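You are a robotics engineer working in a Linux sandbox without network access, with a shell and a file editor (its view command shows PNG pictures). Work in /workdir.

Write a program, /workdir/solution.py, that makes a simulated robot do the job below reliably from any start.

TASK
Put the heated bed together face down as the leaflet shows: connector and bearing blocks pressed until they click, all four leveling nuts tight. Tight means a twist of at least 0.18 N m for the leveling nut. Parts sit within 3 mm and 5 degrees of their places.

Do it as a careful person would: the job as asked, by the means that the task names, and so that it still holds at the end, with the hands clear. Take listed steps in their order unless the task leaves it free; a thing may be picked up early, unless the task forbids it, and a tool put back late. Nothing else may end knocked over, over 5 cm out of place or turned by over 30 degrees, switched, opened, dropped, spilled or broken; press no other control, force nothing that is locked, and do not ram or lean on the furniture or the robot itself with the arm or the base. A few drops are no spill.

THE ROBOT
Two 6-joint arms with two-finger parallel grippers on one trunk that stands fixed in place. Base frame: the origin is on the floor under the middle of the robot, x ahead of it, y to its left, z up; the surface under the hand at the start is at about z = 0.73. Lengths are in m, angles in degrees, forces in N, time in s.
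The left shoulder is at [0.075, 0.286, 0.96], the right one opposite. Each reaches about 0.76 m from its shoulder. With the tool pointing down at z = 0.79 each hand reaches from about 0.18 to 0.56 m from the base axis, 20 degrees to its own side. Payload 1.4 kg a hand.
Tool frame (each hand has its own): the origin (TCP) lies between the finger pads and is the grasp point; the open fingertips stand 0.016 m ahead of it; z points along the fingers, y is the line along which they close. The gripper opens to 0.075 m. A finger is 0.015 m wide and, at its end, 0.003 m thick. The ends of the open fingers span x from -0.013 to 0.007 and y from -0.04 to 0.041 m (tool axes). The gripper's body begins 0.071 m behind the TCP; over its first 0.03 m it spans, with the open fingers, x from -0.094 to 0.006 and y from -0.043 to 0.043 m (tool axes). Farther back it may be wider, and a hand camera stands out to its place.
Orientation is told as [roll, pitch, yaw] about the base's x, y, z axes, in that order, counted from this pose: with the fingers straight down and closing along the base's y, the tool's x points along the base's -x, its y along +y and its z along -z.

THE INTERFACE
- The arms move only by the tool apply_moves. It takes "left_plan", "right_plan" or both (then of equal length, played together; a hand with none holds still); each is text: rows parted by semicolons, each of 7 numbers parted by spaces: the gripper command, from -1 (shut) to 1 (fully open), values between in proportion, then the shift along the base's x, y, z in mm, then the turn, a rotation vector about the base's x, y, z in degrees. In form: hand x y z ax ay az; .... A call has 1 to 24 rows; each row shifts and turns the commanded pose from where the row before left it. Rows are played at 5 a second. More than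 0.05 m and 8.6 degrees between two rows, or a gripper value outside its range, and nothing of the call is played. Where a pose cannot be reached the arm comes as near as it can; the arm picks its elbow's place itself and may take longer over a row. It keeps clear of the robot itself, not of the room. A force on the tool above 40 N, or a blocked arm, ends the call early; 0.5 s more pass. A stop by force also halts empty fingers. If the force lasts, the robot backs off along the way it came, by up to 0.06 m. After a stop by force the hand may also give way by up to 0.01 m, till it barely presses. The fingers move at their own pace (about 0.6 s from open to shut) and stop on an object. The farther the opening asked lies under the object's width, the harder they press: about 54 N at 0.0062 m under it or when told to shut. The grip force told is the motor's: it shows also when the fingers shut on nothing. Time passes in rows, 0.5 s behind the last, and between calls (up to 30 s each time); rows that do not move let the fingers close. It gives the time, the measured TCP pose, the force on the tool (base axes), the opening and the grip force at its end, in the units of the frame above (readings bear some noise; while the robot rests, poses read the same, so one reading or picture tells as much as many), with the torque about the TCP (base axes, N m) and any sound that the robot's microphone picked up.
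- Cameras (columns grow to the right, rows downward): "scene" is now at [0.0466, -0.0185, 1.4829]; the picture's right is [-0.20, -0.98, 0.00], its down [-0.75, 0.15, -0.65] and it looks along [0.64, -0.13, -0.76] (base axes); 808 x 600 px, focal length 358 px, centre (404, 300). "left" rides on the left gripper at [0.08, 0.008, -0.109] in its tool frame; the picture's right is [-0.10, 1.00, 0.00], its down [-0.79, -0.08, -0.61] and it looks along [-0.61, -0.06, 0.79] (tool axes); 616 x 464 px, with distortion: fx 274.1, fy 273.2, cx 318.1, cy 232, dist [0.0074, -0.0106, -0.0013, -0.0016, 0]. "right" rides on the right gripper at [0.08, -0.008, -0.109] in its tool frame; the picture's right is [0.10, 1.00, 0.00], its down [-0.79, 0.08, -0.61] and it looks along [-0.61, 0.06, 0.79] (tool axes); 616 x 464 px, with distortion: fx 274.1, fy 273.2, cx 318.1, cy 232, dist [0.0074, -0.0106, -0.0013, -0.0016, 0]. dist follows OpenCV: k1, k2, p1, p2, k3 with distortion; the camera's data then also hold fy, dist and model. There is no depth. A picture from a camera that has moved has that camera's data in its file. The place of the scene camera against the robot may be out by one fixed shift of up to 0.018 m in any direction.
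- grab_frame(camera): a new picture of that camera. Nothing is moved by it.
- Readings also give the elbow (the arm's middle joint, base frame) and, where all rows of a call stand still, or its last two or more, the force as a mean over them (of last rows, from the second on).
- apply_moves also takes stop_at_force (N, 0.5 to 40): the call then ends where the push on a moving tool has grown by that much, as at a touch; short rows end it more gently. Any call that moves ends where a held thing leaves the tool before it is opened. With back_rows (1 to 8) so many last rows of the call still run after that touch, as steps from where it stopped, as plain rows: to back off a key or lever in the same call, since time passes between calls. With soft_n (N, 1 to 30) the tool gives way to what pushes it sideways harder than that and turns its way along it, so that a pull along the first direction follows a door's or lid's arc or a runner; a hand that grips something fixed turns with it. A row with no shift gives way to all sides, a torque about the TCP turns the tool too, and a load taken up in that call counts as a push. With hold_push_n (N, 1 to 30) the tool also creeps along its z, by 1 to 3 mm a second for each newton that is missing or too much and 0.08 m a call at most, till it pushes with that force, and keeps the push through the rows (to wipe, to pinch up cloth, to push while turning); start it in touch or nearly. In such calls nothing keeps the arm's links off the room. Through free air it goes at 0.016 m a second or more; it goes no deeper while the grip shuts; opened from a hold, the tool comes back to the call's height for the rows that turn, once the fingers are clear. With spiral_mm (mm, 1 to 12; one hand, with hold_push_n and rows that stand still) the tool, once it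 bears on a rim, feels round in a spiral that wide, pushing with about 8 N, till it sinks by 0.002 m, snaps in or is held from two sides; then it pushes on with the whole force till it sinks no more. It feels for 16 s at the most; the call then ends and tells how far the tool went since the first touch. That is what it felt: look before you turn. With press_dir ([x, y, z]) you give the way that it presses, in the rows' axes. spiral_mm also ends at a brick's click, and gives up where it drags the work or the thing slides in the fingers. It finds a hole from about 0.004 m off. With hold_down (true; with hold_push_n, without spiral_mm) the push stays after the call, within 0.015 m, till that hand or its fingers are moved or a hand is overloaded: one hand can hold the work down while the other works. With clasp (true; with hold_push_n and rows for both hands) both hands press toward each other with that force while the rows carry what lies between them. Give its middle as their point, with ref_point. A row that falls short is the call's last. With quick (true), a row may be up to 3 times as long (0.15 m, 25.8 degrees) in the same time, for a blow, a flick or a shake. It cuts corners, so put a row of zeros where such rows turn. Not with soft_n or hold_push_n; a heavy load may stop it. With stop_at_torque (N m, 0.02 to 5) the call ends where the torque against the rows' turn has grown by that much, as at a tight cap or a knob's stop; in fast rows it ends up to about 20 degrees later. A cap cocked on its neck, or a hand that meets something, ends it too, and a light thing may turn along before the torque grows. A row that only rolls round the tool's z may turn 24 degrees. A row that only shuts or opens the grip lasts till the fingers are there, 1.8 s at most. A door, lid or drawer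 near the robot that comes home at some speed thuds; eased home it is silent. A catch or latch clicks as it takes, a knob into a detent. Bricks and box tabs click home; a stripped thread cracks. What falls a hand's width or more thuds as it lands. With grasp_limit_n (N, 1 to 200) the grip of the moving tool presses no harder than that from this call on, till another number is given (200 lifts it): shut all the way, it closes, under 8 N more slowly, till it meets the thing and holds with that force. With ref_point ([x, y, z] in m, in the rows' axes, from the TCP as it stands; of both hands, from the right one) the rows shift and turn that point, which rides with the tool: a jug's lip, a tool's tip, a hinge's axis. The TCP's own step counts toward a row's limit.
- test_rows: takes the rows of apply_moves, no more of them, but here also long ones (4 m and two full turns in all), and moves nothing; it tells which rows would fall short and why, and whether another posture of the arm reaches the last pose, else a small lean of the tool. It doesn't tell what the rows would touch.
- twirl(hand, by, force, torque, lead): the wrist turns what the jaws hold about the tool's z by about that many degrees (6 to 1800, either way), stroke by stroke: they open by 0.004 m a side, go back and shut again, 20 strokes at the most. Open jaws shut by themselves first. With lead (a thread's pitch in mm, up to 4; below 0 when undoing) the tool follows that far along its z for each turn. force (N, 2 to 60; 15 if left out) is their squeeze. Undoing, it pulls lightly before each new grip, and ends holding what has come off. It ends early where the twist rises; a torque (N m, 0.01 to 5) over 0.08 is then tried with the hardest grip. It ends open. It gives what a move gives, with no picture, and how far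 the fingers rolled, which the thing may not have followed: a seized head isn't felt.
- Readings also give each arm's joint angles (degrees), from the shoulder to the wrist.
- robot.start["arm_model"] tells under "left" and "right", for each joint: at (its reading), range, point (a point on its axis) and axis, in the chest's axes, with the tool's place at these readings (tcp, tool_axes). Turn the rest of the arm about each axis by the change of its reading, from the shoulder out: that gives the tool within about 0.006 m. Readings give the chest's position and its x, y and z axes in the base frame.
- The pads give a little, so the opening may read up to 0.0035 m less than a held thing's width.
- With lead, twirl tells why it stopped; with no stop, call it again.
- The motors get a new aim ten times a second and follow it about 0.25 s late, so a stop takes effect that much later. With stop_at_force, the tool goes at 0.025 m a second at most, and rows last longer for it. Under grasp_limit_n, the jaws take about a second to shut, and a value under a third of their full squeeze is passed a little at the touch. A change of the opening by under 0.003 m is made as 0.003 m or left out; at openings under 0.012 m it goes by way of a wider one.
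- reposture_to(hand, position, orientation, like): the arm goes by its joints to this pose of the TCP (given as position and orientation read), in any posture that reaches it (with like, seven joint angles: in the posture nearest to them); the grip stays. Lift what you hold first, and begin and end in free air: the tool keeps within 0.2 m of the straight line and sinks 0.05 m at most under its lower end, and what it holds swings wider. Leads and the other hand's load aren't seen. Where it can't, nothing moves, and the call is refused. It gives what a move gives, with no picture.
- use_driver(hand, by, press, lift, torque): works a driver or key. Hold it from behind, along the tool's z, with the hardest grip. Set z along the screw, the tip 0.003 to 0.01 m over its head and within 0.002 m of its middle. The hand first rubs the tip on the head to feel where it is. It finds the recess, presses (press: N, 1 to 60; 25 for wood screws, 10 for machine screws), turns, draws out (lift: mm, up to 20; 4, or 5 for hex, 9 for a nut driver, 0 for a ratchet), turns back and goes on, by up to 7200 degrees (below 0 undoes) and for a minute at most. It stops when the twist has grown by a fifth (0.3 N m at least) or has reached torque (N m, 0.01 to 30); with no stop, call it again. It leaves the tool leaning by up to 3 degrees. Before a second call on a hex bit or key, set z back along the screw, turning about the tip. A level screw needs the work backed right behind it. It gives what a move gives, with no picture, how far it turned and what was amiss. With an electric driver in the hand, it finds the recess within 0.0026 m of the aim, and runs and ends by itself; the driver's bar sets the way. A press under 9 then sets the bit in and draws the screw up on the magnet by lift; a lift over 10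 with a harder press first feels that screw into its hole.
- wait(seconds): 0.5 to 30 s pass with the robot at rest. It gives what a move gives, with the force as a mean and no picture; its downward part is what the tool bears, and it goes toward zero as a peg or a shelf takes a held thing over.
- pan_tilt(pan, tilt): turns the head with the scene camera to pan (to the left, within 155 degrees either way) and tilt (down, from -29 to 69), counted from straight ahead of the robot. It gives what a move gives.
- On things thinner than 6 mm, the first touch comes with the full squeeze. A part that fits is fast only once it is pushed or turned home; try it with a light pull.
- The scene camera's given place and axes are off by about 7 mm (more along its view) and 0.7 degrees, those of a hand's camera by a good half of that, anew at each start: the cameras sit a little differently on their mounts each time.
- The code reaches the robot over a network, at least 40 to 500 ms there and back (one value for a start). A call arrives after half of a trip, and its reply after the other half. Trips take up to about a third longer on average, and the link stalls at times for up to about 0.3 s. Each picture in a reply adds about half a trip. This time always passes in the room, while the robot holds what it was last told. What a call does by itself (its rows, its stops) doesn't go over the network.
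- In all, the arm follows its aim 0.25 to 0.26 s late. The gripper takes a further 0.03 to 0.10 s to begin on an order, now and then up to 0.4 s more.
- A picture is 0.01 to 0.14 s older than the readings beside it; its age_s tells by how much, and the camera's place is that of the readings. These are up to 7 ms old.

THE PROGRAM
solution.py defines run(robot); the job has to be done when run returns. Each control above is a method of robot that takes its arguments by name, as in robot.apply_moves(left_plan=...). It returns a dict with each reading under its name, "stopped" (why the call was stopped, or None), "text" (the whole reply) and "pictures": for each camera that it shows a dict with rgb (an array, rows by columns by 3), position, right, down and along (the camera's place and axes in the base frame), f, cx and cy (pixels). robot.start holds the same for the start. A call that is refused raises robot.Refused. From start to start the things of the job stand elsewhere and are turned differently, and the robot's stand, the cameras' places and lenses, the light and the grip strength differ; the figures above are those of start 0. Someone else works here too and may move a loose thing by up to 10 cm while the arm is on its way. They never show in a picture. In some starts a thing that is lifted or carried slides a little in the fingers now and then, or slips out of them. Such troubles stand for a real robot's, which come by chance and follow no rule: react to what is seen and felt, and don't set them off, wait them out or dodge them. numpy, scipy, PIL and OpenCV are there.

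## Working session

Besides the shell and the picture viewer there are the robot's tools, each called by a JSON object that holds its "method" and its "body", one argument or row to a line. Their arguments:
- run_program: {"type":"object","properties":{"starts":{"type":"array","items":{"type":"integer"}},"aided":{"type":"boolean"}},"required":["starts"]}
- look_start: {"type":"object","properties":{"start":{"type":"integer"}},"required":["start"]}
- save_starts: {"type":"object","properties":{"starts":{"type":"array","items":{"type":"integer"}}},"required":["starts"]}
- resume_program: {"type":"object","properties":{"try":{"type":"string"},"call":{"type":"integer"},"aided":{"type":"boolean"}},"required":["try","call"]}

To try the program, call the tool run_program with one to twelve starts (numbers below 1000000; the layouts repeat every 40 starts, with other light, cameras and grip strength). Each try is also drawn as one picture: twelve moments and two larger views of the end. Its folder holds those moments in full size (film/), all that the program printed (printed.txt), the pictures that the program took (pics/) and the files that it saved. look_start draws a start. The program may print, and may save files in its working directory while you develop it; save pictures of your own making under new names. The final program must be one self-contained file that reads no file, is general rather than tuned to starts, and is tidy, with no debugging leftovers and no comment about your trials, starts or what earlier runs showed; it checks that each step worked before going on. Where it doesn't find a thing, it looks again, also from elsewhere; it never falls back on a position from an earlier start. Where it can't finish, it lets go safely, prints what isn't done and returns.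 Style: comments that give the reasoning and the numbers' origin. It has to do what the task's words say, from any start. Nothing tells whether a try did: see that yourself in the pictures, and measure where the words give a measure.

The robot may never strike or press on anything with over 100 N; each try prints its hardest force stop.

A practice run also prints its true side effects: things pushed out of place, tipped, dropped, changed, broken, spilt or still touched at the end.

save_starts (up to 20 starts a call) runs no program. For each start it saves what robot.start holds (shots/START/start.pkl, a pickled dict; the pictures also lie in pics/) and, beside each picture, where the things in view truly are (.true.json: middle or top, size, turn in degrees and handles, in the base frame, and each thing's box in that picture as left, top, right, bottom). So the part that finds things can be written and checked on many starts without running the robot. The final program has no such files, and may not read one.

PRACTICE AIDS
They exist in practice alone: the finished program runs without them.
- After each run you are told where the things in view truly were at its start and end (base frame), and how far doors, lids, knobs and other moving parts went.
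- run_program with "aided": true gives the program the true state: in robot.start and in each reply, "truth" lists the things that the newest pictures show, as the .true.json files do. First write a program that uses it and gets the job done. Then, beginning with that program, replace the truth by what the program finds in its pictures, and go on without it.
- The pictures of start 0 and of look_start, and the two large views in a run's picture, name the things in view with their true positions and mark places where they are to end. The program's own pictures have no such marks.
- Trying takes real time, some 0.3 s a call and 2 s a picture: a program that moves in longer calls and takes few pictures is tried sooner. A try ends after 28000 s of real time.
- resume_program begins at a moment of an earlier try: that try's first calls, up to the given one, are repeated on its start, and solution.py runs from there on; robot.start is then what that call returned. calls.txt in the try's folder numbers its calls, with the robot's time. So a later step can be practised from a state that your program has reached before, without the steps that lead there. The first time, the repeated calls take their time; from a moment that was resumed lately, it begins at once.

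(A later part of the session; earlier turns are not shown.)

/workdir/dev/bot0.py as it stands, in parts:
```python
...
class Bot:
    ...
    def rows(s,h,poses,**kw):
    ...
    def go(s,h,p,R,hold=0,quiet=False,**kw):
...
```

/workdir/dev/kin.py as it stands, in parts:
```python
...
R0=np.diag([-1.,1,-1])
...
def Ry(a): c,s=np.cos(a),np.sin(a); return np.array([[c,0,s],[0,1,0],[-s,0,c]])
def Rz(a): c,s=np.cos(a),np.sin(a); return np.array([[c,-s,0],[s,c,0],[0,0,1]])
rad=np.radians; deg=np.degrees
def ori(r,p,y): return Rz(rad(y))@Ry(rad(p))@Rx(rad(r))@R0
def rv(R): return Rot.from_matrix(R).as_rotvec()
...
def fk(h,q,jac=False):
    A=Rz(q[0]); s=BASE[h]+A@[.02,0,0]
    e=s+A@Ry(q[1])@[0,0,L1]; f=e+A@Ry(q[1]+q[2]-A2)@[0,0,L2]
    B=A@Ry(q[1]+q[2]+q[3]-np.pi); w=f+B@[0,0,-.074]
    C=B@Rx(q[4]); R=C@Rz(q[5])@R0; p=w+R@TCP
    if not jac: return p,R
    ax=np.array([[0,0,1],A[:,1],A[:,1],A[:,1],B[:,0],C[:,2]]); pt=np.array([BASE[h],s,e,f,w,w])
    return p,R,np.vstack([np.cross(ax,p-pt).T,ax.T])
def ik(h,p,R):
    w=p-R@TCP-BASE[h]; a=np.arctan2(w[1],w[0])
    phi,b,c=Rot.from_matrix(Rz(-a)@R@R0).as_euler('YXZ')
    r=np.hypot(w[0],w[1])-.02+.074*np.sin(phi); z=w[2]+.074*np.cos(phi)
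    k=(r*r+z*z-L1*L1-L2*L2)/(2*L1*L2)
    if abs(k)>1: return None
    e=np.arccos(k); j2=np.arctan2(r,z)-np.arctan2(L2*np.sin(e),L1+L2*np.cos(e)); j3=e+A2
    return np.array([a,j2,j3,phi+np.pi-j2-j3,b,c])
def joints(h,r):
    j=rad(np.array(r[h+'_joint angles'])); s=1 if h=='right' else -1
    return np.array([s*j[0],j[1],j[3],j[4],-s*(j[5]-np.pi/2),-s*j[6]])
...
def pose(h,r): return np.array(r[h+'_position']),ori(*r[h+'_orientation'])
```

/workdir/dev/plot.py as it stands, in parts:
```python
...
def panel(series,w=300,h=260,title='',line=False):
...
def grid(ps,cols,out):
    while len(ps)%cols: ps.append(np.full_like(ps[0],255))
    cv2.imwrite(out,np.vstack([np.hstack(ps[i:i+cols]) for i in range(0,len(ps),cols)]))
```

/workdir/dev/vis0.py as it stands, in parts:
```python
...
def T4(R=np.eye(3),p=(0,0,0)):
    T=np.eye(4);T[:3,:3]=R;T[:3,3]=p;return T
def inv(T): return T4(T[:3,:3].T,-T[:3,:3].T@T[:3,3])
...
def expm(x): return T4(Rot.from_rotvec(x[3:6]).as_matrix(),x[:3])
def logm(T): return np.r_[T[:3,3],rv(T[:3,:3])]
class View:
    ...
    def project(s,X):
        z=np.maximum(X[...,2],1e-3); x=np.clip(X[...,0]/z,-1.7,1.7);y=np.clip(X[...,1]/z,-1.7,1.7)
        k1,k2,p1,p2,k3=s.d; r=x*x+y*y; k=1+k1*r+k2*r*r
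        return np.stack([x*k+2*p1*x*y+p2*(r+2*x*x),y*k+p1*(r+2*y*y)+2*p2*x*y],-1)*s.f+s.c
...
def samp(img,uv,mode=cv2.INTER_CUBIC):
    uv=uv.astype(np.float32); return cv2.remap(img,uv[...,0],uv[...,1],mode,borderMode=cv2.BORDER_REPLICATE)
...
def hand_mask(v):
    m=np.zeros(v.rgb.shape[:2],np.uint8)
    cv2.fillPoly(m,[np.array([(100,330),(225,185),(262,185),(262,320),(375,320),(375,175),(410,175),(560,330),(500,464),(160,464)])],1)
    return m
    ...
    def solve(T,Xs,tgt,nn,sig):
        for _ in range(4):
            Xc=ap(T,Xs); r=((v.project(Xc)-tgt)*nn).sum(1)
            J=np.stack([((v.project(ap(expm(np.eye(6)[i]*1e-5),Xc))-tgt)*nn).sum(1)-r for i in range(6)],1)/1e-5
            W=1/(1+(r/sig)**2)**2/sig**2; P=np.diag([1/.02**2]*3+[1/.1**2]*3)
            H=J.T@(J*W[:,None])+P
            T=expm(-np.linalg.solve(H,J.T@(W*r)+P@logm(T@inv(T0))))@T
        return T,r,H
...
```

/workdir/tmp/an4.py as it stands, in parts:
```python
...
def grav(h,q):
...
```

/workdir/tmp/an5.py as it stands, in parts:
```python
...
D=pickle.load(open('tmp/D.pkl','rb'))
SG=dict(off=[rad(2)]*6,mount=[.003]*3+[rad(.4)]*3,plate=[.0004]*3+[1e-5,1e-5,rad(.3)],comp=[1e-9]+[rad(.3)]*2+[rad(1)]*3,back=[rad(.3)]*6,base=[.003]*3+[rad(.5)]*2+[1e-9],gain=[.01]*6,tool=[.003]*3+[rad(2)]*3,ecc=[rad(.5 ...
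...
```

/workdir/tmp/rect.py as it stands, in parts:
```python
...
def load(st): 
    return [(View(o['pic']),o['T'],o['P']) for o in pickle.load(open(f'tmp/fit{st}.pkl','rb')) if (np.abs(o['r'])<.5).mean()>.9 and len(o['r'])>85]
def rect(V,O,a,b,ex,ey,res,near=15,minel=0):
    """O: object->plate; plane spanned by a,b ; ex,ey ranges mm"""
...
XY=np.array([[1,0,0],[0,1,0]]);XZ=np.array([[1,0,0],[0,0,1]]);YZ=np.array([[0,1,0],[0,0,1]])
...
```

View /workdir/tmp/a.png

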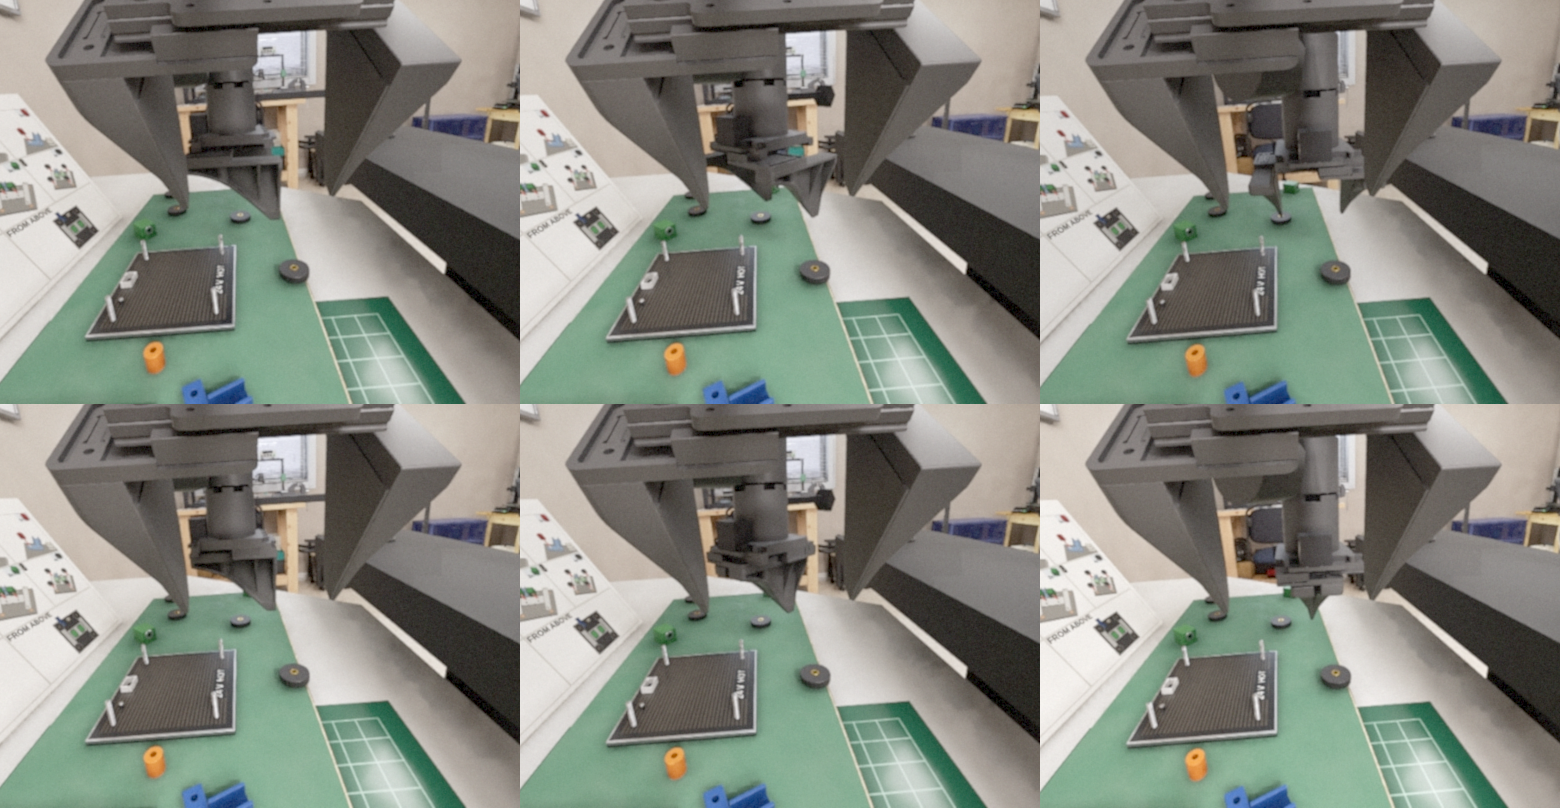

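View /workdir/tmp/b.png

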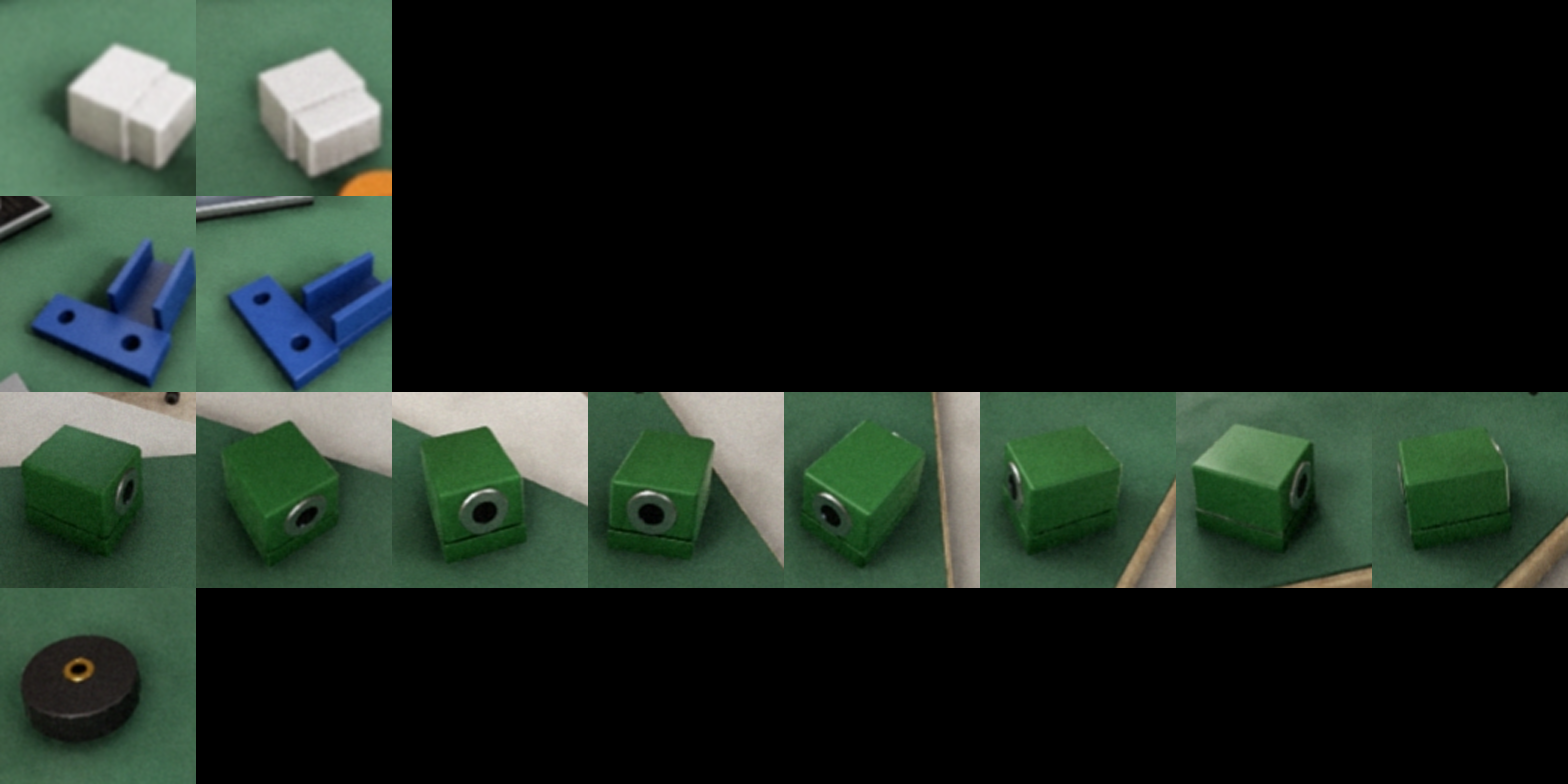

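```bash
cd /workdir
cat > solution.py <<'E'
import sys; sys.path.insert(0,'/workdir/dev')
from bot0 import *
def run(robot):
    b=Bot(robot); rng=np.random.default_rng(0)
    b.go('left',[.25,.4,.95],ori(0,0,0))
    h='right'; c=np.array([.42,-.08,.85]); R=Rz(rad(30))@Ry(rad(-12))@R0
    b.go(h,c,R,hold=3); q0=ik(h,c,R); out=[]
    for n,up in ((2,.03),(4,.03),(8,.03),(4,.05)):
        q1=ik(h,c+[0,0,up],R)
        for k in range(10):
            d=rad(rng.uniform(-.5,.5,6))*(k>2)
            Q=[q0+(q1-q0)*t for t in (.5,1,1)]+[q1+(q0-q1)*i/n for i in range(1,n+1)]+[q0]
            b.rows(h,[fk(h,q+d) for q in Q]); out.append(('ramp',n,up,q0+d,b.mv[-1][2]))
    for j in (0,1,2,3,4):
        for A in np.arange(.5,4.1,.5)*(.4 if j in(0,4) else 1):
            for sg in (1,1,-1,-1):
                qm=ik(h,*pose(h,b.last)); r0=b.mv[-1][2]
                q=qm.copy(); q[j]+=rad(A*sg)
                b.rows(h,[fk(h,qm),fk(h,q),fk(h,qm)]); out.append(('pulse',j,A*sg,r0,b.mv[-1][2]))
    pickle.dump(out,open('out.pkl','wb'))
E
```

```text
(no output)
```

{"method": "run_program", "body": {
  "starts": [28,39],
  "aided": true
}}

```text
start 28: the program ran to its end; ended at 282 s after 202 calls; force stops 0; side effects: none; picture: runs/008_start28/film.png
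truly, at the start (base frame, m): heated bed plate middle [0.455, 0.0, 0.76], turned -90.0 degrees; strain relief middle [0.394, 0.14, 0.748], turned 113.0 degrees; tall bed spacer middle [0.296, 0.284, 0.751], turned 153.0 degrees; tall bed spacer middle [0.451, 0.105, 0.751], turned -2.0 degrees; short bed spacer middle [0.206, 0.263, 0.736], turned 88.0 degrees; tall bed spacer middle [0.354, 0.254, 0.751], turned 108.0 degrees; bed carriage middle [0.502, 0.215, 0.756], turned -90.0 degrees; heater connector middle [0.368, 0.22, 0.748], turned 38.0 degrees; linear bearing block middle [0.538, -0.137, 0.754], turned -133.0 degrees; linear bearing block middle [0.346, -0.319, 0.754], turned 57.0 degrees; leveling nut middle [0.305, -0.002, 0.748], turned 50.0 degrees; leveling nut middle [0.5, -0.219, 0.748], turned 46.0 degrees; leveling nut middle [0.372, -0.167, 0.748], turned -50.0 degrees; leveling nut middle [0.531, -0.316, 0.748], turned 143.0 degrees; orange cloth middle [0.428, 0.516, 0.748], its own corners [[0.534, 0.539, 0.731], [0.427, 0.546, 0.731], [0.362, 0.446, 0.744], [0.47, 0.571, 0.732]], 25% lying open; green work board middle [0.44, 0.0, 0.74], turned -90.0 degrees
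truly, at the end (base frame, m): heated bed plate middle [0.455, 0.0, 0.76], turned -90.0 degrees; strain relief middle [0.394, 0.14, 0.748], turned 113.0 degrees; tall bed spacer middle [0.296, 0.284, 0.751], turned 153.0 degrees; tall bed spacer middle [0.451, 0.105, 0.751], turned -2.0 degrees; short bed spacer middle [0.206, 0.263, 0.736], turned 88.0 degrees; tall bed spacer middle [0.354, 0.254, 0.751], turned 108.0 degrees; bed carriage middle [0.502, 0.215, 0.756], turned -90.0 degrees; heater connector middle [0.368, 0.22, 0.748], turned 38.0 degrees; linear bearing block middle [0.538, -0.137, 0.754], turned -133.0 degrees; linear bearing block middle [0.346, -0.319, 0.754], turned 57.0 degrees; leveling nut middle [0.305, -0.002, 0.748], turned 50.0 degrees; leveling nut middle [0.5, -0.219, 0.748], turned 46.0 degrees; leveling nut middle [0.372, -0.167, 0.748], turned -50.0 degrees; leveling nut middle [0.531, -0.316, 0.748], turned 143.0 degrees; green work board middle [0.44, 0.0, 0.74], turned -90.0 degrees; orange cloth middle [0.428, 0.516, 0.748], its own corners [[0.534, 0.539, 0.731], [0.427, 0.546, 0.731], [0.362, 0.446, 0.744], [0.47, 0.571, 0.732]], 25% lying open
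left go [0.25 0.4  0.95] err [-4.1  2.3  1.1] [-0.5  1.7 -0.9] F [1.8, 1.1, 0.5] None
right go [ 0.42 -0.08  0.85] err [-6.  -2.8  2.4] [ 0.2  1.2 -0.8] F [-2.8, -1.8, -0.6] None

start 39: the program ran to its end; ended at 291 s after 202 calls; force stops 0; side effects: none; picture: runs/008_start39/film.png
truly, at the start (base frame, m): heated bed plate middle [0.457, -0.009, 0.76], turned -89.0 degrees; strain relief middle [0.355, 0.16, 0.748], turned -6.0 degrees; tall bed spacer middle [0.403, 0.33, 0.751], turned 87.0 degrees; tall bed spacer middle [0.331, 0.04, 0.751], turned -177.0 degrees; short bed spacer middle [0.245, 0.18, 0.736], turned 87.0 degrees; tall bed spacer middle [0.412, 0.114, 0.751], turned -149.0 degrees; bed carriage middle [0.5, 0.207, 0.756], turned -89.0 degrees; heater connector middle [0.383, 0.242, 0.748], turned -154.0 degrees; linear bearing block middle [0.334, -0.076, 0.754], turned 92.0 degrees; linear bearing block middle [0.383, -0.302, 0.754], turned 15.0 degrees; leveling nut middle [0.402, -0.132, 0.748], turned 158.0 degrees; leveling nut middle [0.31, -0.32, 0.748], turned 162.0 degrees; leveling nut middle [0.288, -0.143, 0.746], turned -150.0 degrees; leveling nut middle [0.539, -0.308, 0.748], turned -41.0 degrees; green work board middle [0.442, -0.009, 0.74], turned -89.0 degrees
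truly, at the end (base frame, m): heated bed plate middle [0.457, -0.009, 0.76], turned -89.0 degrees; strain relief middle [0.355, 0.16, 0.748], turned -6.0 degrees; tall bed spacer middle [0.403, 0.33, 0.751], turned 87.0 degrees; tall bed spacer middle [0.331, 0.04, 0.751], turned -177.0 degrees; short bed spacer middle [0.245, 0.18, 0.736], turned 87.0 degrees; tall bed spacer middle [0.412, 0.114, 0.751], turned -149.0 degrees; bed carriage middle [0.5, 0.207, 0.756], turned -89.0 degrees; heater connector middle [0.383, 0.242, 0.748], turned -154.0 degrees; linear bearing block middle [0.334, -0.076, 0.754], turned 92.0 degrees; linear bearing block middle [0.383, -0.302, 0.754], turned 15.0 degrees; leveling nut middle [0.402, -0.132, 0.748], turned 158.0 degrees; leveling nut middle [0.31, -0.32, 0.748], turned 162.0 degrees; leveling nut middle [0.288, -0.143, 0.746], turned -150.0 degrees; leveling nut middle [0.539, -0.308, 0.748], turned -41.0 degrees; green work board middle [0.442, -0.009, 0.74], turned -89.0 degrees; orange cloth middle [0.428, 0.516, 0.748], its own corners [[0.534, 0.539, 0.731], [0.427, 0.546, 0.731], [0.362, 0.446, 0.744], [0.47, 0.571, 0.732]], 25% lying open
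left go [0.25 0.4  0.95] err [-5.8 -3.   1.5] [0.5 0.8 1.6] F [-0.4, -0.5, 0.5] None
right go [ 0.42 -0.08  0.85] err [-5.4 -3.8  3. ] [ 0.   0.7 -0.7] F [-1.8, -0.9, -0.3] None
```

```bash
cd /workdir; cat > tmp/an7.py <<'E'
import sys; sys.path.insert(0,'dev')
from kin import *
from plot import *
import pickle
from scipy.optimize import least_squares
np.set_printoptions(precision=2,suppress=True,linewidth=200)
def meas(h,r):
    qj=joints(h,r); p,R=pose(h,r)
    def f(q):
        a,B=fk(h,q); return np.r_[(q-qj)/rad(.04),(a-p)/1e-4,rv(B@R.T)/rad(.05)]
    return least_squares(f,qj).x
h='right';ps=[]
for st in (28,39):
    out=pickle.load(open(f'runs/008_start{st}/out.pkl','rb'))
    for n,up in ((2,.03),(4,.03),(8,.03),(4,.05)):
        O=[o for o in out if o[:3]==('ramp',n,up)][1:]
        E=np.array([deg(meas(h,o[4])-o[3]) for o in O]); P=np.array([(pose(h,o[4])[0]-fk(h,o[3])[0])@Rz(o[3][0]) for o in O])*1e3
        print(st,n,up,E.mean(0),E.std(0),'mm',P.mean(0),P.std(0))
    for j in range(5):
        O=[o for o in out if o[:2]==('pulse',j)]
        d=np.array([deg(meas(h,o[4])-meas(h,o[3])) for o in O]); A=[o[2] for o in O]
        ps.append(panel([(A,d[:,j])]+[(A,np.abs(np.delete(d,j,1)).max(1))],title=f'{st} j{j+1}'))
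grid(ps,5,'tmp/a.png')
c=np.array([.42,-.08,.85]); R=Rz(rad(30))@Ry(rad(-12))@R0
print(deg(ik(h,c,R)),deg(ik(h,c,R)-ik(h,c+[0,0,.03],R)))
E
python3 tmp/an7.py
```

```text
28 2 0.03 [-0.13 -0.78 -0.78  0.96  0.48 -0.3 ] [0.12 0.21 0.35 0.31 0.16 0.22] mm [1.67 0.64 8.74] [0.99 0.55 1.96]
28 4 0.03 [-0.06 -0.89 -0.76  0.88  0.19 -0.14] [0.16 0.16 0.33 0.25 0.19 0.41] mm [2.19 0.24 9.45] [0.74 1.42 1.15]
28 8 0.03 [-0.1  -0.78 -0.68  0.74  0.25  0.02] [0.14 0.26 0.17 0.16 0.19 0.24] mm [ 2.07 -0.05  8.32] [0.56 1.44 1.94]
28 4 0.05 [-0.01 -1.25 -0.47  0.75  0.21  0.07] [0.16 0.13 0.23 0.17 0.17 0.27] mm [ 1.69  0.48 10.73] [0.5  1.6  0.44]
39 2 0.03 [-0.04 -0.86 -0.86  1.1   0.22 -0.4 ] [0.13 0.23 0.24 0.2  0.14 0.22] mm [1.66 0.64 9.6 ] [0.81 0.69 2.12]
39 4 0.03 [-0.05 -0.98 -0.84  1.08  0.14 -0.21] [0.19 0.2  0.24 0.22 0.19 0.36] mm [ 1.93  0.18 10.36] [0.55 1.46 1.2 ]
39 8 0.03 [-0.02 -0.85 -0.66  0.95  0.17 -0.09] [0.15 0.25 0.14 0.11 0.18 0.23] mm [1.19 0.41 8.68] [0.63 1.63 2.12]
39 4 0.05 [ 0.09 -1.17 -0.89  1.25  0.04  0.01] [0.15 0.09 0.16 0.2  0.16 0.25] mm [ 1.76  0.79 11.96] [0.33 1.53 0.41]
[31.4  36.08 85.97 45.95 -0.29 -1.37] [ 0.    1.83  4.1  -5.92  0.    0.  ]
```

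View /workdir/tmp/a.png

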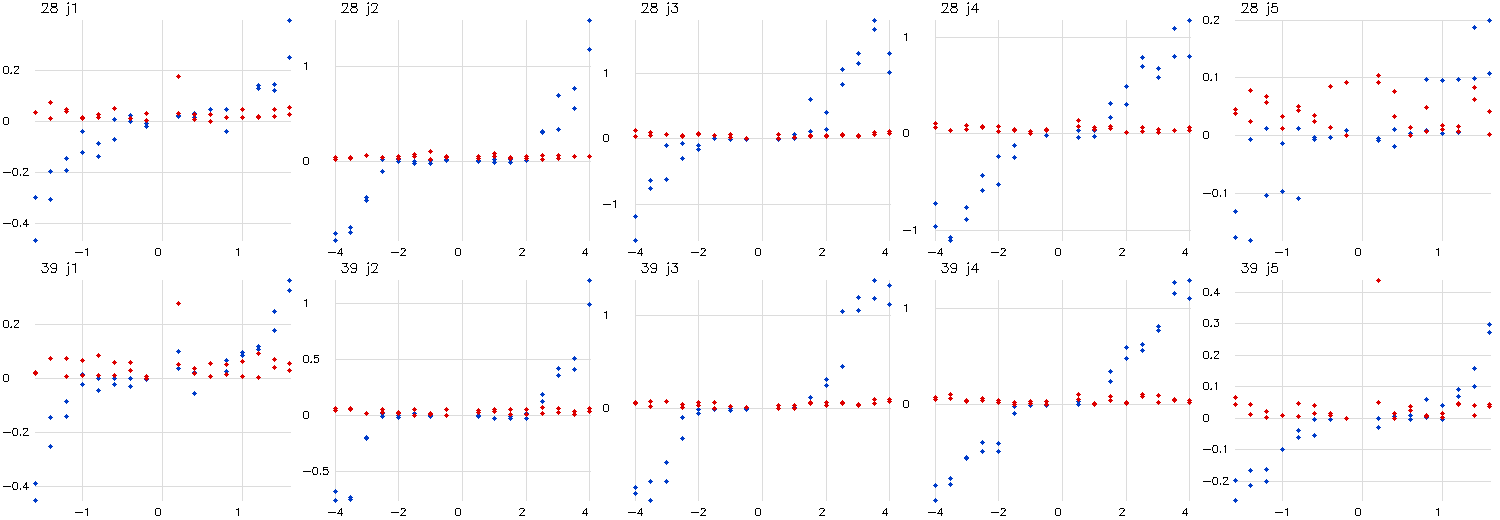

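```bash
cd /workdir
cat > tmp/cal28.py <<'E'
exec(open('tmp/an5.py').read().split('def run')[0])
exec(open('tmp/an4.py').read().split('D={}')[0])
SG['base']=[.005]*3+[rad(.5)]*2+[1e-9]
keys=['off','mount','comp','back','base']; CAL={}
def model(h,P,M,q,e):
    q=q+P['off']+P['comp']*grav(h,q)-P['back']*np.tanh(e/rad(.15)); Bm=T4(p=BASE[h])
    tool=Bm@expm(P['base'])@inv(Bm)@T4(*fk(h,q)[::-1]); return tool,tool@M@expm(P['mount'])
for h in ('left','right'):
    O=D[28,h]; M=O[0]['M']@expm(np.mean([logm(inv(O[0]['M'])@o['M']) for o in O],0))
    sg=np.concatenate([SG[k] for k in keys]); idx=np.cumsum([0]+[len(SG[k]) for k in keys])
    par=lambda x:{k:(x*sg)[idx[i]:idx[i+1]] for i,k in enumerate(keys)}
    L=[np.linalg.cholesky(np.linalg.inv(np.linalg.inv(o['H'])*.25+np.diag([2e-4**2]*3+[rad(.05)**2]*3))).T for o in O]
    f=lambda x:np.r_[np.concatenate([l@logm(o['T']@inv(inv(model(h,par(x),M,o['q'],o['e'])[1])@o['P'])) for l,o in zip(L,O)]),x]
    CAL[h]=(par(least_squares(f,np.zeros(len(sg))).x),M)
out=[]
for run in ('007','006'):
  log,mv=pickle.load(open(f'runs/{run}_start28/log.pkl','rb'))
  for tag,c,pic,_,r,cmd in log:
    if c=='scene': continue
    tools={}
    for h in CAL:
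        q=meas(h,r); tools[h]=model(h,*CAL[h],q,ik(h,*cmd[h])-q)
    out.append(dict(tag=tag,h=c,pic=pic,cam=tools[c][1],tool={h:tools[h][0] for h in tools},open={h:r[h+'_opening'] for h in tools},run=run))
pickle.dump(out,open('tmp/views28.pkl','wb'))
E
python3 tmp/cal28.py; cat > tmp/rect2.py <<'E'
exec(open('tmp/rect.py').read().split("if __name__")[0])
import warnings; warnings.simplefilter('ignore')
VS=pickle.load(open('tmp/views28.pkl','rb'))
V=[(View(o['pic']),inv(o['cam']),0) for o in VS if o['tag'] not in('grip','fingers')]
def O(x,y,z,yaw): return T4(Rz(rad(yaw)),(x,y,z))
if __name__=='__main__':
    rel=O(.394,.14,.742,113); car=O(.502,.215,.751,-90)
    a=[rect(V,rel,XY,[0,0,z],(-26,26),(-26,26),.13,8) for z in (5,13)]
    b=[rect(V,car,XY,[0,0,4],(-70,70),(-70,70),.175,10)]
    c=[rect(V,car,XY,[0,0,z],(-32,32),(-16,16),.08,8) for z in (4,9)]
    cv2.imwrite('tmp/a.png',np.hstack([np.vstack([np.hstack(a),c[1]]),b[0]]))
E
python3 tmp/rect2.py
```

```text
(no output)
```

View /workdir/tmp/a.png

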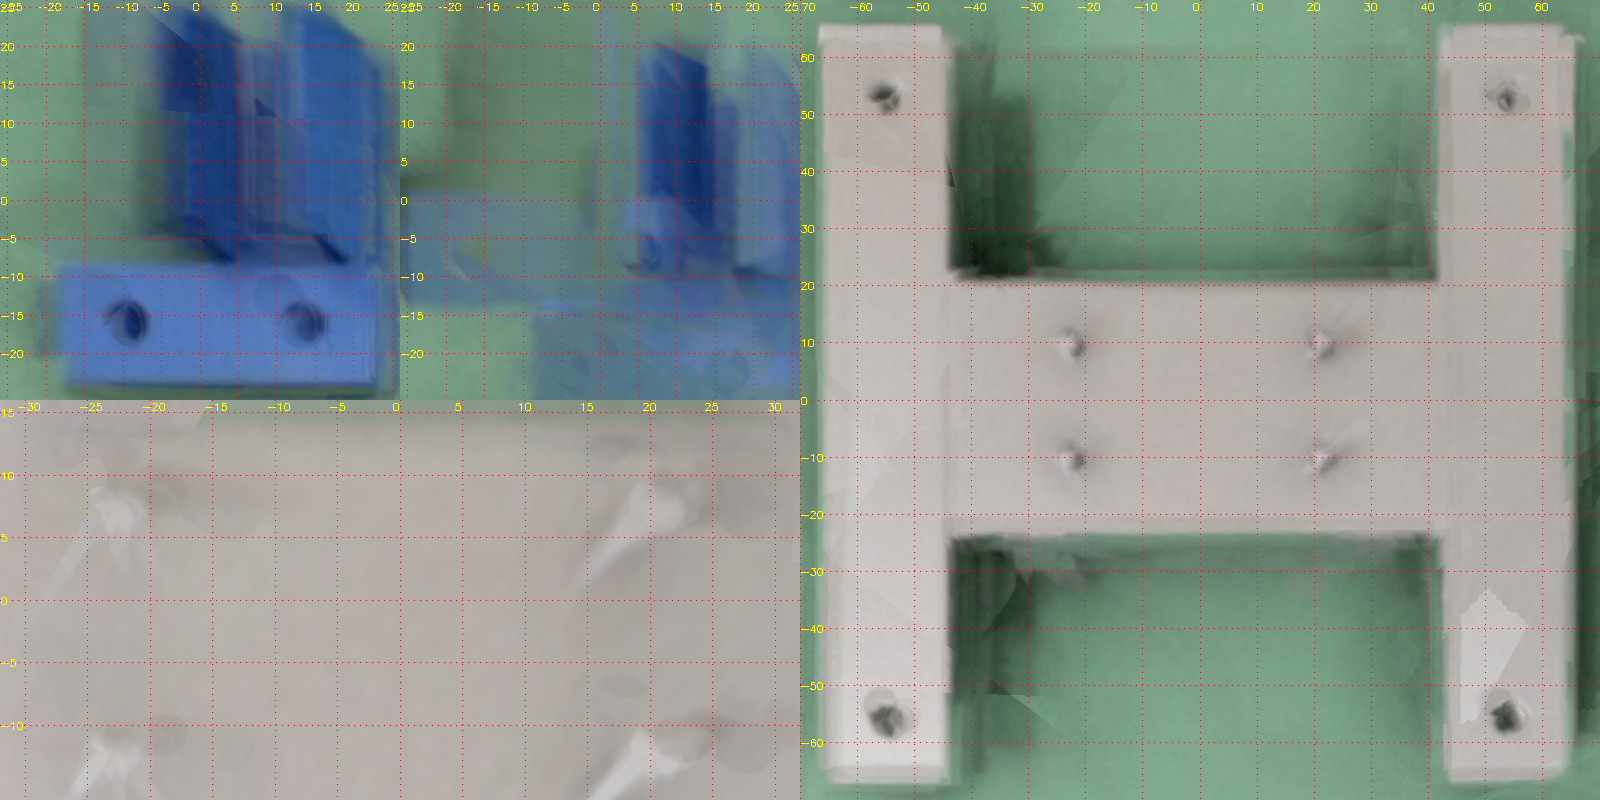

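```bash
cd /workdir; mkdir -p src; cat > src/10_geometry.py <<'E'
import itertools
import math

import cv2
import numpy as np
from scipy.spatial import ConvexHull

MM = 1e-3
rad, deg = np.radians, np.degrees
UP = np.array([0.0, 0.0, 1.0])


class Trouble(Exception):
    """A step did not work out; the text says which and why."""


# ---------------------------------------------------------------------------
# Poses. A pose is a 4 x 4 matrix; a small motion is (shift, rotation vector).
# ---------------------------------------------------------------------------

def rot_x(a):
    c, s = math.cos(a), math.sin(a)
    return np.array([[1, 0, 0], [0, c, -s], [0, s, c]])


def rot_y(a):
    c, s = math.cos(a), math.sin(a)
    return np.array([[c, 0, s], [0, 1, 0], [-s, 0, c]])


def rot_z(a):
    c, s = math.cos(a), math.sin(a)
    return np.array([[c, -s, 0], [s, c, 0], [0, 0, 1]])


def rot(vector):
    return cv2.Rodrigues(np.array(vector, float))[0]


def rotvec(R):
    v = 0.5 * np.array([R[2, 1] - R[1, 2], R[0, 2] - R[2, 0], R[1, 0] - R[0, 1]])
    s, c = norm(v), 0.5 * (R[0, 0] + R[1, 1] + R[2, 2] - 1)
    if s < 1e-4:
        return v if c > 0 else cv2.Rodrigues(np.array(R))[0].ravel()
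    return v * (math.atan2(s, c) / s)


def norm(v):
    return math.sqrt(np.dot(v, v))


def unit(v):
    return v / (np.linalg.norm(v, axis=-1, keepdims=True) + 1e-12)


def pose(R=None, p=(0, 0, 0)):
    T = np.eye(4)
    if R is not None:
        T[:3, :3] = R
    T[:3, 3] = p
    return T


def inverse(T):
    return pose(T[:3, :3].T, -T[:3, :3].T @ T[:3, 3])


def apply(T, points):
    return np.asarray(points) @ T[:3, :3].T + T[:3, 3]


def shifted(T, shift):
    return pose(T[:3, :3], T[:3, 3] + shift)


def moved(T, step):
    """T after a small motion about its own origin, given in the outer axes."""
    return pose(rot(step[3:]) @ T[:3, :3], T[:3, 3] + step[:3])


def difference(T, start):
    """The motion that takes start to T (the inverse of moved)."""
    return np.concatenate([T[:3, 3] - start[:3, 3], rotvec(T[:3, :3] @ start[:3, :3].T)])


def heading(T):
    return math.atan2(T[1, 0], T[0, 0])


def angle_between(a, b):
    return math.acos(min(1.0, max(-1.0, np.dot(a, b) / (norm(a) * norm(b)))))


def turn_onto(a, b):
    """The shortest rotation that takes direction a to direction b."""
    return rot(unit(np.cross(a, b)) * angle_between(a, b))


# ---------------------------------------------------------------------------
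# Shapes: unions of convex solids, with the edges that a picture shows of them.
# ---------------------------------------------------------------------------

class Shape:
    """All sizes in mm. boxes: (x0, x1, y0, y1, z0, z1); rods: upright cylinders (x, y, r, z0, z1);
    rings: circles drawn on a face (centre, r, axis); wedges: corner lists of other convex solids."""

    def __init__(self, boxes=(), rods=(), rings=(), wedges=(), step=1.5):
        self.rods, self.step = np.array(rods, float).reshape(-1, 5) * MM, step * MM
        circle = np.array([(math.cos(a), math.sin(a)) for a in np.arange(16) * np.pi / 8])
        solids = [list(itertools.product(b[:2], b[2:4], b[4:])) for b in boxes]
        solids += [[(x + r * c, y + r * s, z) for c, s in circle for z in ends] for x, y, r, *ends in rods]
        self.solids = [np.array(s, float) * MM for s in solids + list(wedges)]
        self.corners = np.vstack(self.solids)
        self.centre = 0.5 * (self.corners.min(0) + self.corners.max(0))
        self.radius = np.linalg.norm(self.corners - self.centre, axis=1).max()
        planes = [np.unique(ConvexHull(s).equations.round(7), axis=0) for s in self.solids]
        most = max(map(len, planes))
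        self.planes = np.array([p[np.arange(most) % len(p)] for p in planes])
        samples = [self.box_edges(np.reshape(b, (3, 2)) * MM) for b in boxes]
        circles = [((x, y, z), r, 2) for x, y, r, *ends in rods for z in ends] + list(rings)
        samples += [self.circle(np.array(c) * MM, r * MM, axis) for c, r, axis in circles]
        self.points, self.tangents = np.hsplit(np.vstack(samples + [np.zeros((0, 6))]), 2)

    def spread(self, a, b):
        n = max(1, int((b - a) / self.step + 0.3))
        return a + (b - a) * (np.arange(n) + 0.5) / n

    def box_edges(self, box):
        """Points and tangents on a box's edges, where the whole shape really has a crease."""
        out = []
        for along in range(3):
            u, v = (along + 1) % 3, (along + 2) % 3
            for a, b in itertools.product(box[u], box[v]):
                t = self.spread(*box[along])
                rows = np.zeros((len(t), 6))
                rows[:, along], rows[:, u], rows[:, v], rows[:, 3 + along] = t, a, b, 1
                filled = sum(self.distance(rows[:, :3] + 0.2 * MM * (i * np.eye(3)[u] + j * np.eye(3)[v])) < 0
                             for i in (-1, 1) for j in (-1, 1))
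                out.append(rows[filled % 2 == 1])
        return np.vstack(out)

    def circle(self, centre, r, axis):
        n = max(14, int(2 * np.pi * r / self.step))
        a = np.arange(n)[:, None] * 2 * np.pi / n
        u, v = np.eye(3)[(axis + 1) % 3], np.eye(3)[(axis + 2) % 3]
        return np.hstack([centre + r * (np.cos(a) * u + np.sin(a) * v), np.cos(a) * v - np.sin(a) * u])

    def edges(self, eye):
        """The fixed edges and the outlines of the rods as seen from eye."""
        points, tangents = [self.points], [self.tangents]
        for x, y, r, z0, z1 in self.rods:
            towards = math.atan2(eye[1] - y, eye[0] - x)
            half = math.acos(min(1.0, r / max(1e-6, math.hypot(eye[0] - x, eye[1] - y))))
            z = self.spread(z0, z1)
            for a in (towards - half, towards + half):
                points.append(np.c_[np.full(len(z), x + r * math.cos(a)), np.full(len(z), y + r * math.sin(a)), z])
                tangents.append(np.tile(UP, (len(z), 1)))
        return np.vstack(points), np.vstack(tangents)

    def heights(self, points):
        return self.planes[..., :3] @ np.transpose(points) + self.planes[..., 3:]

    def distance(self, points):
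        """How far points lie outside the shape (a little less off its corners); below 0 inside."""
        return self.heights(points).max(1).min(0)

    def hides(self, points, eye, grow):
        """Whether the shape, grown by that much, stands between the points and the eye."""
        a, b = self.heights(points) - grow, self.heights([eye]) - grow
        cut = a / np.where(np.abs(a - b) < 1e-12, 1e-12, a - b)
        enters = np.where(a > 0, np.where(b > 0, 2.0, cut), 0.0).max(1)
        leaves = np.where((a <= 0) & (b > 0), cut, 1.0).min(1)
        return (enters < leaves).any(0)
E
cat > tmp/fitdim.py <<'E'
import sys,pickle; sys.path.insert(0,'dev')
exec(open('src/10_geometry.py').read())
from vis0 import View,samp,hand_mask
np.set_printoptions(precision=2,suppress=True,linewidth=200)
VS=[o for o in pickle.load(open('tmp/views28.pkl','rb')) if o['tag'] not in('grip','fingers')]
for o in VS: o['v']=View(o['pic']); o['cam']=shifted(o['cam'],[0,0,.002]); o['m']=hand_mask(o['v'])
def corr(o,S,T,rng):
    v=o['v']; C=inverse(o['cam'])@T; eye=inverse(C)[:3,3]; X,Tn=S.edges(eye)
    u=v.project(apply(C,X)); t=unit(v.project(apply(C,X+Tn*1e-4))-u); n=np.c_[t[:,1],-t[:,0]]
    ok=~S.hides(X,eye,-.15*MM)&(u>4).all(1)&(u[:,0]<611)&(samp(o['m'],u[None],cv2.INTER_NEAREST)[0]==0)&(u[:,1]<330)
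    s=np.arange(-rng-1,rng+1.01,.25); pr=samp(v.img,u[:,None]+n[:,None]*s[None,:,None])
    g=np.linalg.norm(pr[:,4:]-pr[:,:-4],axis=2); s=s[2:-2]
    pk=(g[:,1:-1]>=g[:,:-2])&(g[:,1:-1]>g[:,2:]); sc=np.where(pk,g[:,1:-1]*np.exp(-(s[1:-1]/rng)**2),0); j=sc.argmax(1)+1; i=np.arange(len(u))
    a,b,c=g[i,j-1],g[i,j],g[i,j+1]; off=s[j]+.125*(a-c)/np.minimum(a-2*b+c,-1e-6); ok&=sc.max(1)>7
    return np.flatnonzero(ok),(u+n*off[:,None])[ok],n[ok],u
def fitdim(name,make,par,T,nv=12,views=None,free=(0,1,2,5),dmax=.3,show=6):
    keys=list(par); x=np.array([par[k] for k in keys],float); mk=lambda x:make(**dict(zip(keys,x)))
    c=apply(T,mk(x).centre); L=[]
    for o in views or VS:
        X=apply(inverse(o['cam']),c); u=o['v'].project(X)
        if 25<u[0]<590 and 25<u[1]<300 and o['m'][int(u[1]),int(u[0])]==0 and X[2]<dmax: L.append((X[2],o))
    L=[o for _,o in sorted(L,key=lambda t:t[0])[:nv]]; sh=np.zeros((len(L),2)); x0=x.copy()
    for it,rng in enumerate((5,4,3,2,2,1.5,1.5,1.5,1.5)):
        S=mk(x); CO=[]
        for o,s in zip(L,sh):
            o['v'].c+=s; CO.append(corr(o,S,T,rng)); o['v'].c-=s
        def res(S,T):
            r=[]
            for o,(i,tg,n,_),s in zip(L,CO,sh):
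                C=inverse(o['cam'])@T; X=S.edges(inverse(C)[:3,3])[0]; r.append(((o['v'].project(apply(C,X[i]))+s-tg)*n).sum(1))
            return np.concatenate(r)
        r=res(S,T); J=[(res(mk(x+np.eye(len(x))[k]*1e-3),T)-r)/1e-3*(it>2) for k in range(len(x))]
        J+=[(res(S,moved(T,np.eye(6)[k]*1e-6))-r)/1e-6*(1e-3 if k<3 else .01) for k in free]
        vi=np.concatenate([np.full(len(c[0]),k) for k,c in enumerate(CO)]); N=np.vstack([c[2] for c in CO])
        J+=[N[:,a]*(vi==k) for k in range(len(L)) for a in (0,1)]
        J=np.array(J).T; sg=rng/4; W=1/(1+(r/sg)**2)**2/sg**2*.2; P=np.r_[np.ones(len(x)),np.full(len(free),.05),np.full(sh.size,1/.5**2)]
        d=-np.linalg.solve(J.T@(J*W[:,None])+np.diag(P),J.T@(W*r)+P*np.r_[x-x0,np.zeros(len(free)),sh.ravel()])
        x+=d[:len(x)]; st=np.zeros(6); st[list(free)]=d[len(x):len(x)+len(free)]; T=moved(T,st*([1e-3]*3+[.01]*3)); sh+=d[len(x)+len(free):].reshape(-1,2)
    print(name,len(L),'med',np.median(np.abs(r)).round(2),{k:round(float(a),2) for k,a in zip(keys,x)},T[:3,3]*1e3,deg(heading(T)).round(1),'shift',np.abs(sh).mean().round(2))
    ims=[]
    for o,cc in list(zip(L,CO))[:show]:
        u=cc[3][cc[0]]; c0=(u.min(0)+u.max(0))/2; w=int((u.max(0)-u.min(0)).max()*1.15)+6; k=260/w
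        im=cv2.resize(cv2.getRectSubPix(o['v'].rgb,(w,w),tuple(c0)),(260,260),interpolation=cv2.INTER_CUBIC)[...,::-1].copy(); im=(255*(im/255)**.7).astype(np.uint8)
        for p in (u-c0)*k+129.5: cv2.circle(im,(int(p[0]),int(p[1])),1,(0,0,255),-1)
        ims.append(im)
    return np.hstack(ims+[ims[0]*0]*(show-len(ims)))
def O(x,y,z,yaw): return pose(rot_z(rad(yaw)),(x,y,z))
if __name__=='__main__':
  R=[]
  R.append(fitdim('relief',lambda x0,x1,y0,y1,h,c0,c1,w,H,f,L,r,g:Shape([(x0,x1,y0,y1,0,h),(c0,c1,y1,L,0,f),(c0,c0+w,g,L,0,H),(c1-w,c1,g,L,0,H)],rings=[((0,0,h),r,2),((23,0,h),r,2)]),dict(x0=-9,x1=32,y0=-8,y1=8,h=5,c0=14,c1=31,w=2.5,H=13,f=4,L=38,r=3.2,g=8.5),O(.394,.14,.742,113)@pose(p=(-.0115,-.015,0))))
  R.append(fitdim('carr',lambda a,b,L,w,h,r,pr,ph,px,py:Shape([(a,b,-L,L,0,h),(-b,-a,-L,L,0,h),(-a,a,-w,w,0,h)],rods=[(i*px,j*py,pr,h,ph) for i in(-1,1) for j in (-1,1)],rings=[((i*55,j*55,h),r,2) for i in(-1,1) for j in (-1,1)],step=3),dict(a=44,b=66,L=66,w=22,h=4,r=3.3,pr=2,ph=10,px=22,py=10),O(.502,.215,.751,-90)))
  R.append(fitdim('block',lambda a,b,H,zb,r1,r2,e:Shape([(-a,a,-b,b,0,H)],rings=[((0,s*(b+e),zb),r,1) for s in(-1,1) for r in(r1,r2)]),dict(a=13,b=16,H=25,zb=15,r1=4,r2=7.5,e=.3),O(.346,-.319,.742,57),free=(0,1,2,5)))
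  R.append(fitdim('nut',lambda r,H,r1,r2,e:Shape(rods=[(0,0,r,0,H)],rings=[((0,0,H+e),r1,2),((0,0,H+e),r2,2)]),dict(r=19,H=12,r1=3,r2=5,e=.5),O(.305,-.002,.742,0),free=(0,1,2)))
  R.append(fitdim('spacer',lambda r,H,r1:Shape(rods=[(0,0,r,0,H)],rings=[((0,0,H),r1,2)]),dict(r=8,H=18,r1=3.2),O(.451,.105,.742,0),free=(0,1,2)))
  R.append(fitdim('conn',lambda a,b,c,d,L,H:Shape([(-a,a,-b,b,L,H),(-c,c,-d,d,0,L)],step=1),dict(a=9,b=6,c=7.7,d=4.5,L=7,H=20),O(.368,.22,.748,38)@pose(rot_x(np.pi/2),(0,.01,0)),nv=5,dmax=.4))
  R.append(fitdim('plate',lambda a,b,c,d,h,x,y,r,H,pr,ph:Shape([(x-a,x+a,y+d,y+b,0,h),(x-a,x+a,y-b,y-d,0,h),(x-a,x-c,y-d,y+d,0,h),(x+c,x+a,y-d,y+d,0,h)],rods=[(-55,55,r,0,H),(55,55,r,0,H),(-32,55,pr,0,ph)],step=1),dict(a=11,b=7.5,c=8,d=4.5,h=7,x=5,y=60,r=3,H=29,pr=2.7,ph=7),O(.455,0,.748,-90),free=(),nv=20))
  cv2.imwrite('tmp/a.png',np.vstack(R))
E
python3 tmp/fitdim.py
```

```text
relief 12 med 0.38 {'x0': -9.02, 'x1': 31.73, 'y0': -7.93, 'y1': 7.95, 'h': 4.3, 'c0': 13.59, 'c1': 30.45, 'w': 2.38, 'H': 12.98, 'f': 3.99, 'L': 37.85, 'r': 2.71, 'g': 8.46} [411.98 135.23 741.98] 113.0 shift 0.24
carr 12 med 0.25 {'a': 43.89, 'b': 66.13, 'L': 66.02, 'w': 22.15, 'h': 3.49, 'r': 2.8, 'pr': 1.98, 'ph': 9.05, 'px': 22.0, 'py': 10.06} [502.04 215.44 750.88] -90.1 shift 0.39
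block 10 med 0.49 {'a': 12.85, 'b': 15.9, 'H': 24.81, 'zb': 15.55, 'r1': 3.98, 'r2': 7.57, 'e': 0.48} [ 346.35 -319.16  741.56] 57.4 shift 0.16
nut 12 med 0.3 {'r': 18.89, 'H': 12.38, 'r1': 2.52, 'r2': 4.9, 'e': 0.77} [304.67  -1.83 741.37] 0.0 shift 0.23
spacer 12 med 0.22 {'r': 8.05, 'H': 17.38, 'r1': 2.68} [450.92 105.31 741.87] 0.0 shift 0.26
conn 5 med 0.33 {'a': 8.92, 'b': 5.9, 'c': 7.85, 'd': 4.52, 'L': 7.01, 'H': 19.95} [362.1  228.37 747.72] 38.7 shift 0.37
plate 20 med 0.33 {'a': 10.73, 'b': 7.01, 'c': 8.13, 'd': 4.63, 'h': 7.33, 'x': 5.09, 'y': 60.01, 'r': 2.68, 'H': 29.08, 'pr': 2.53, 'ph': 6.11} [455.   0. 748.] -90.0 shift 0.32
```

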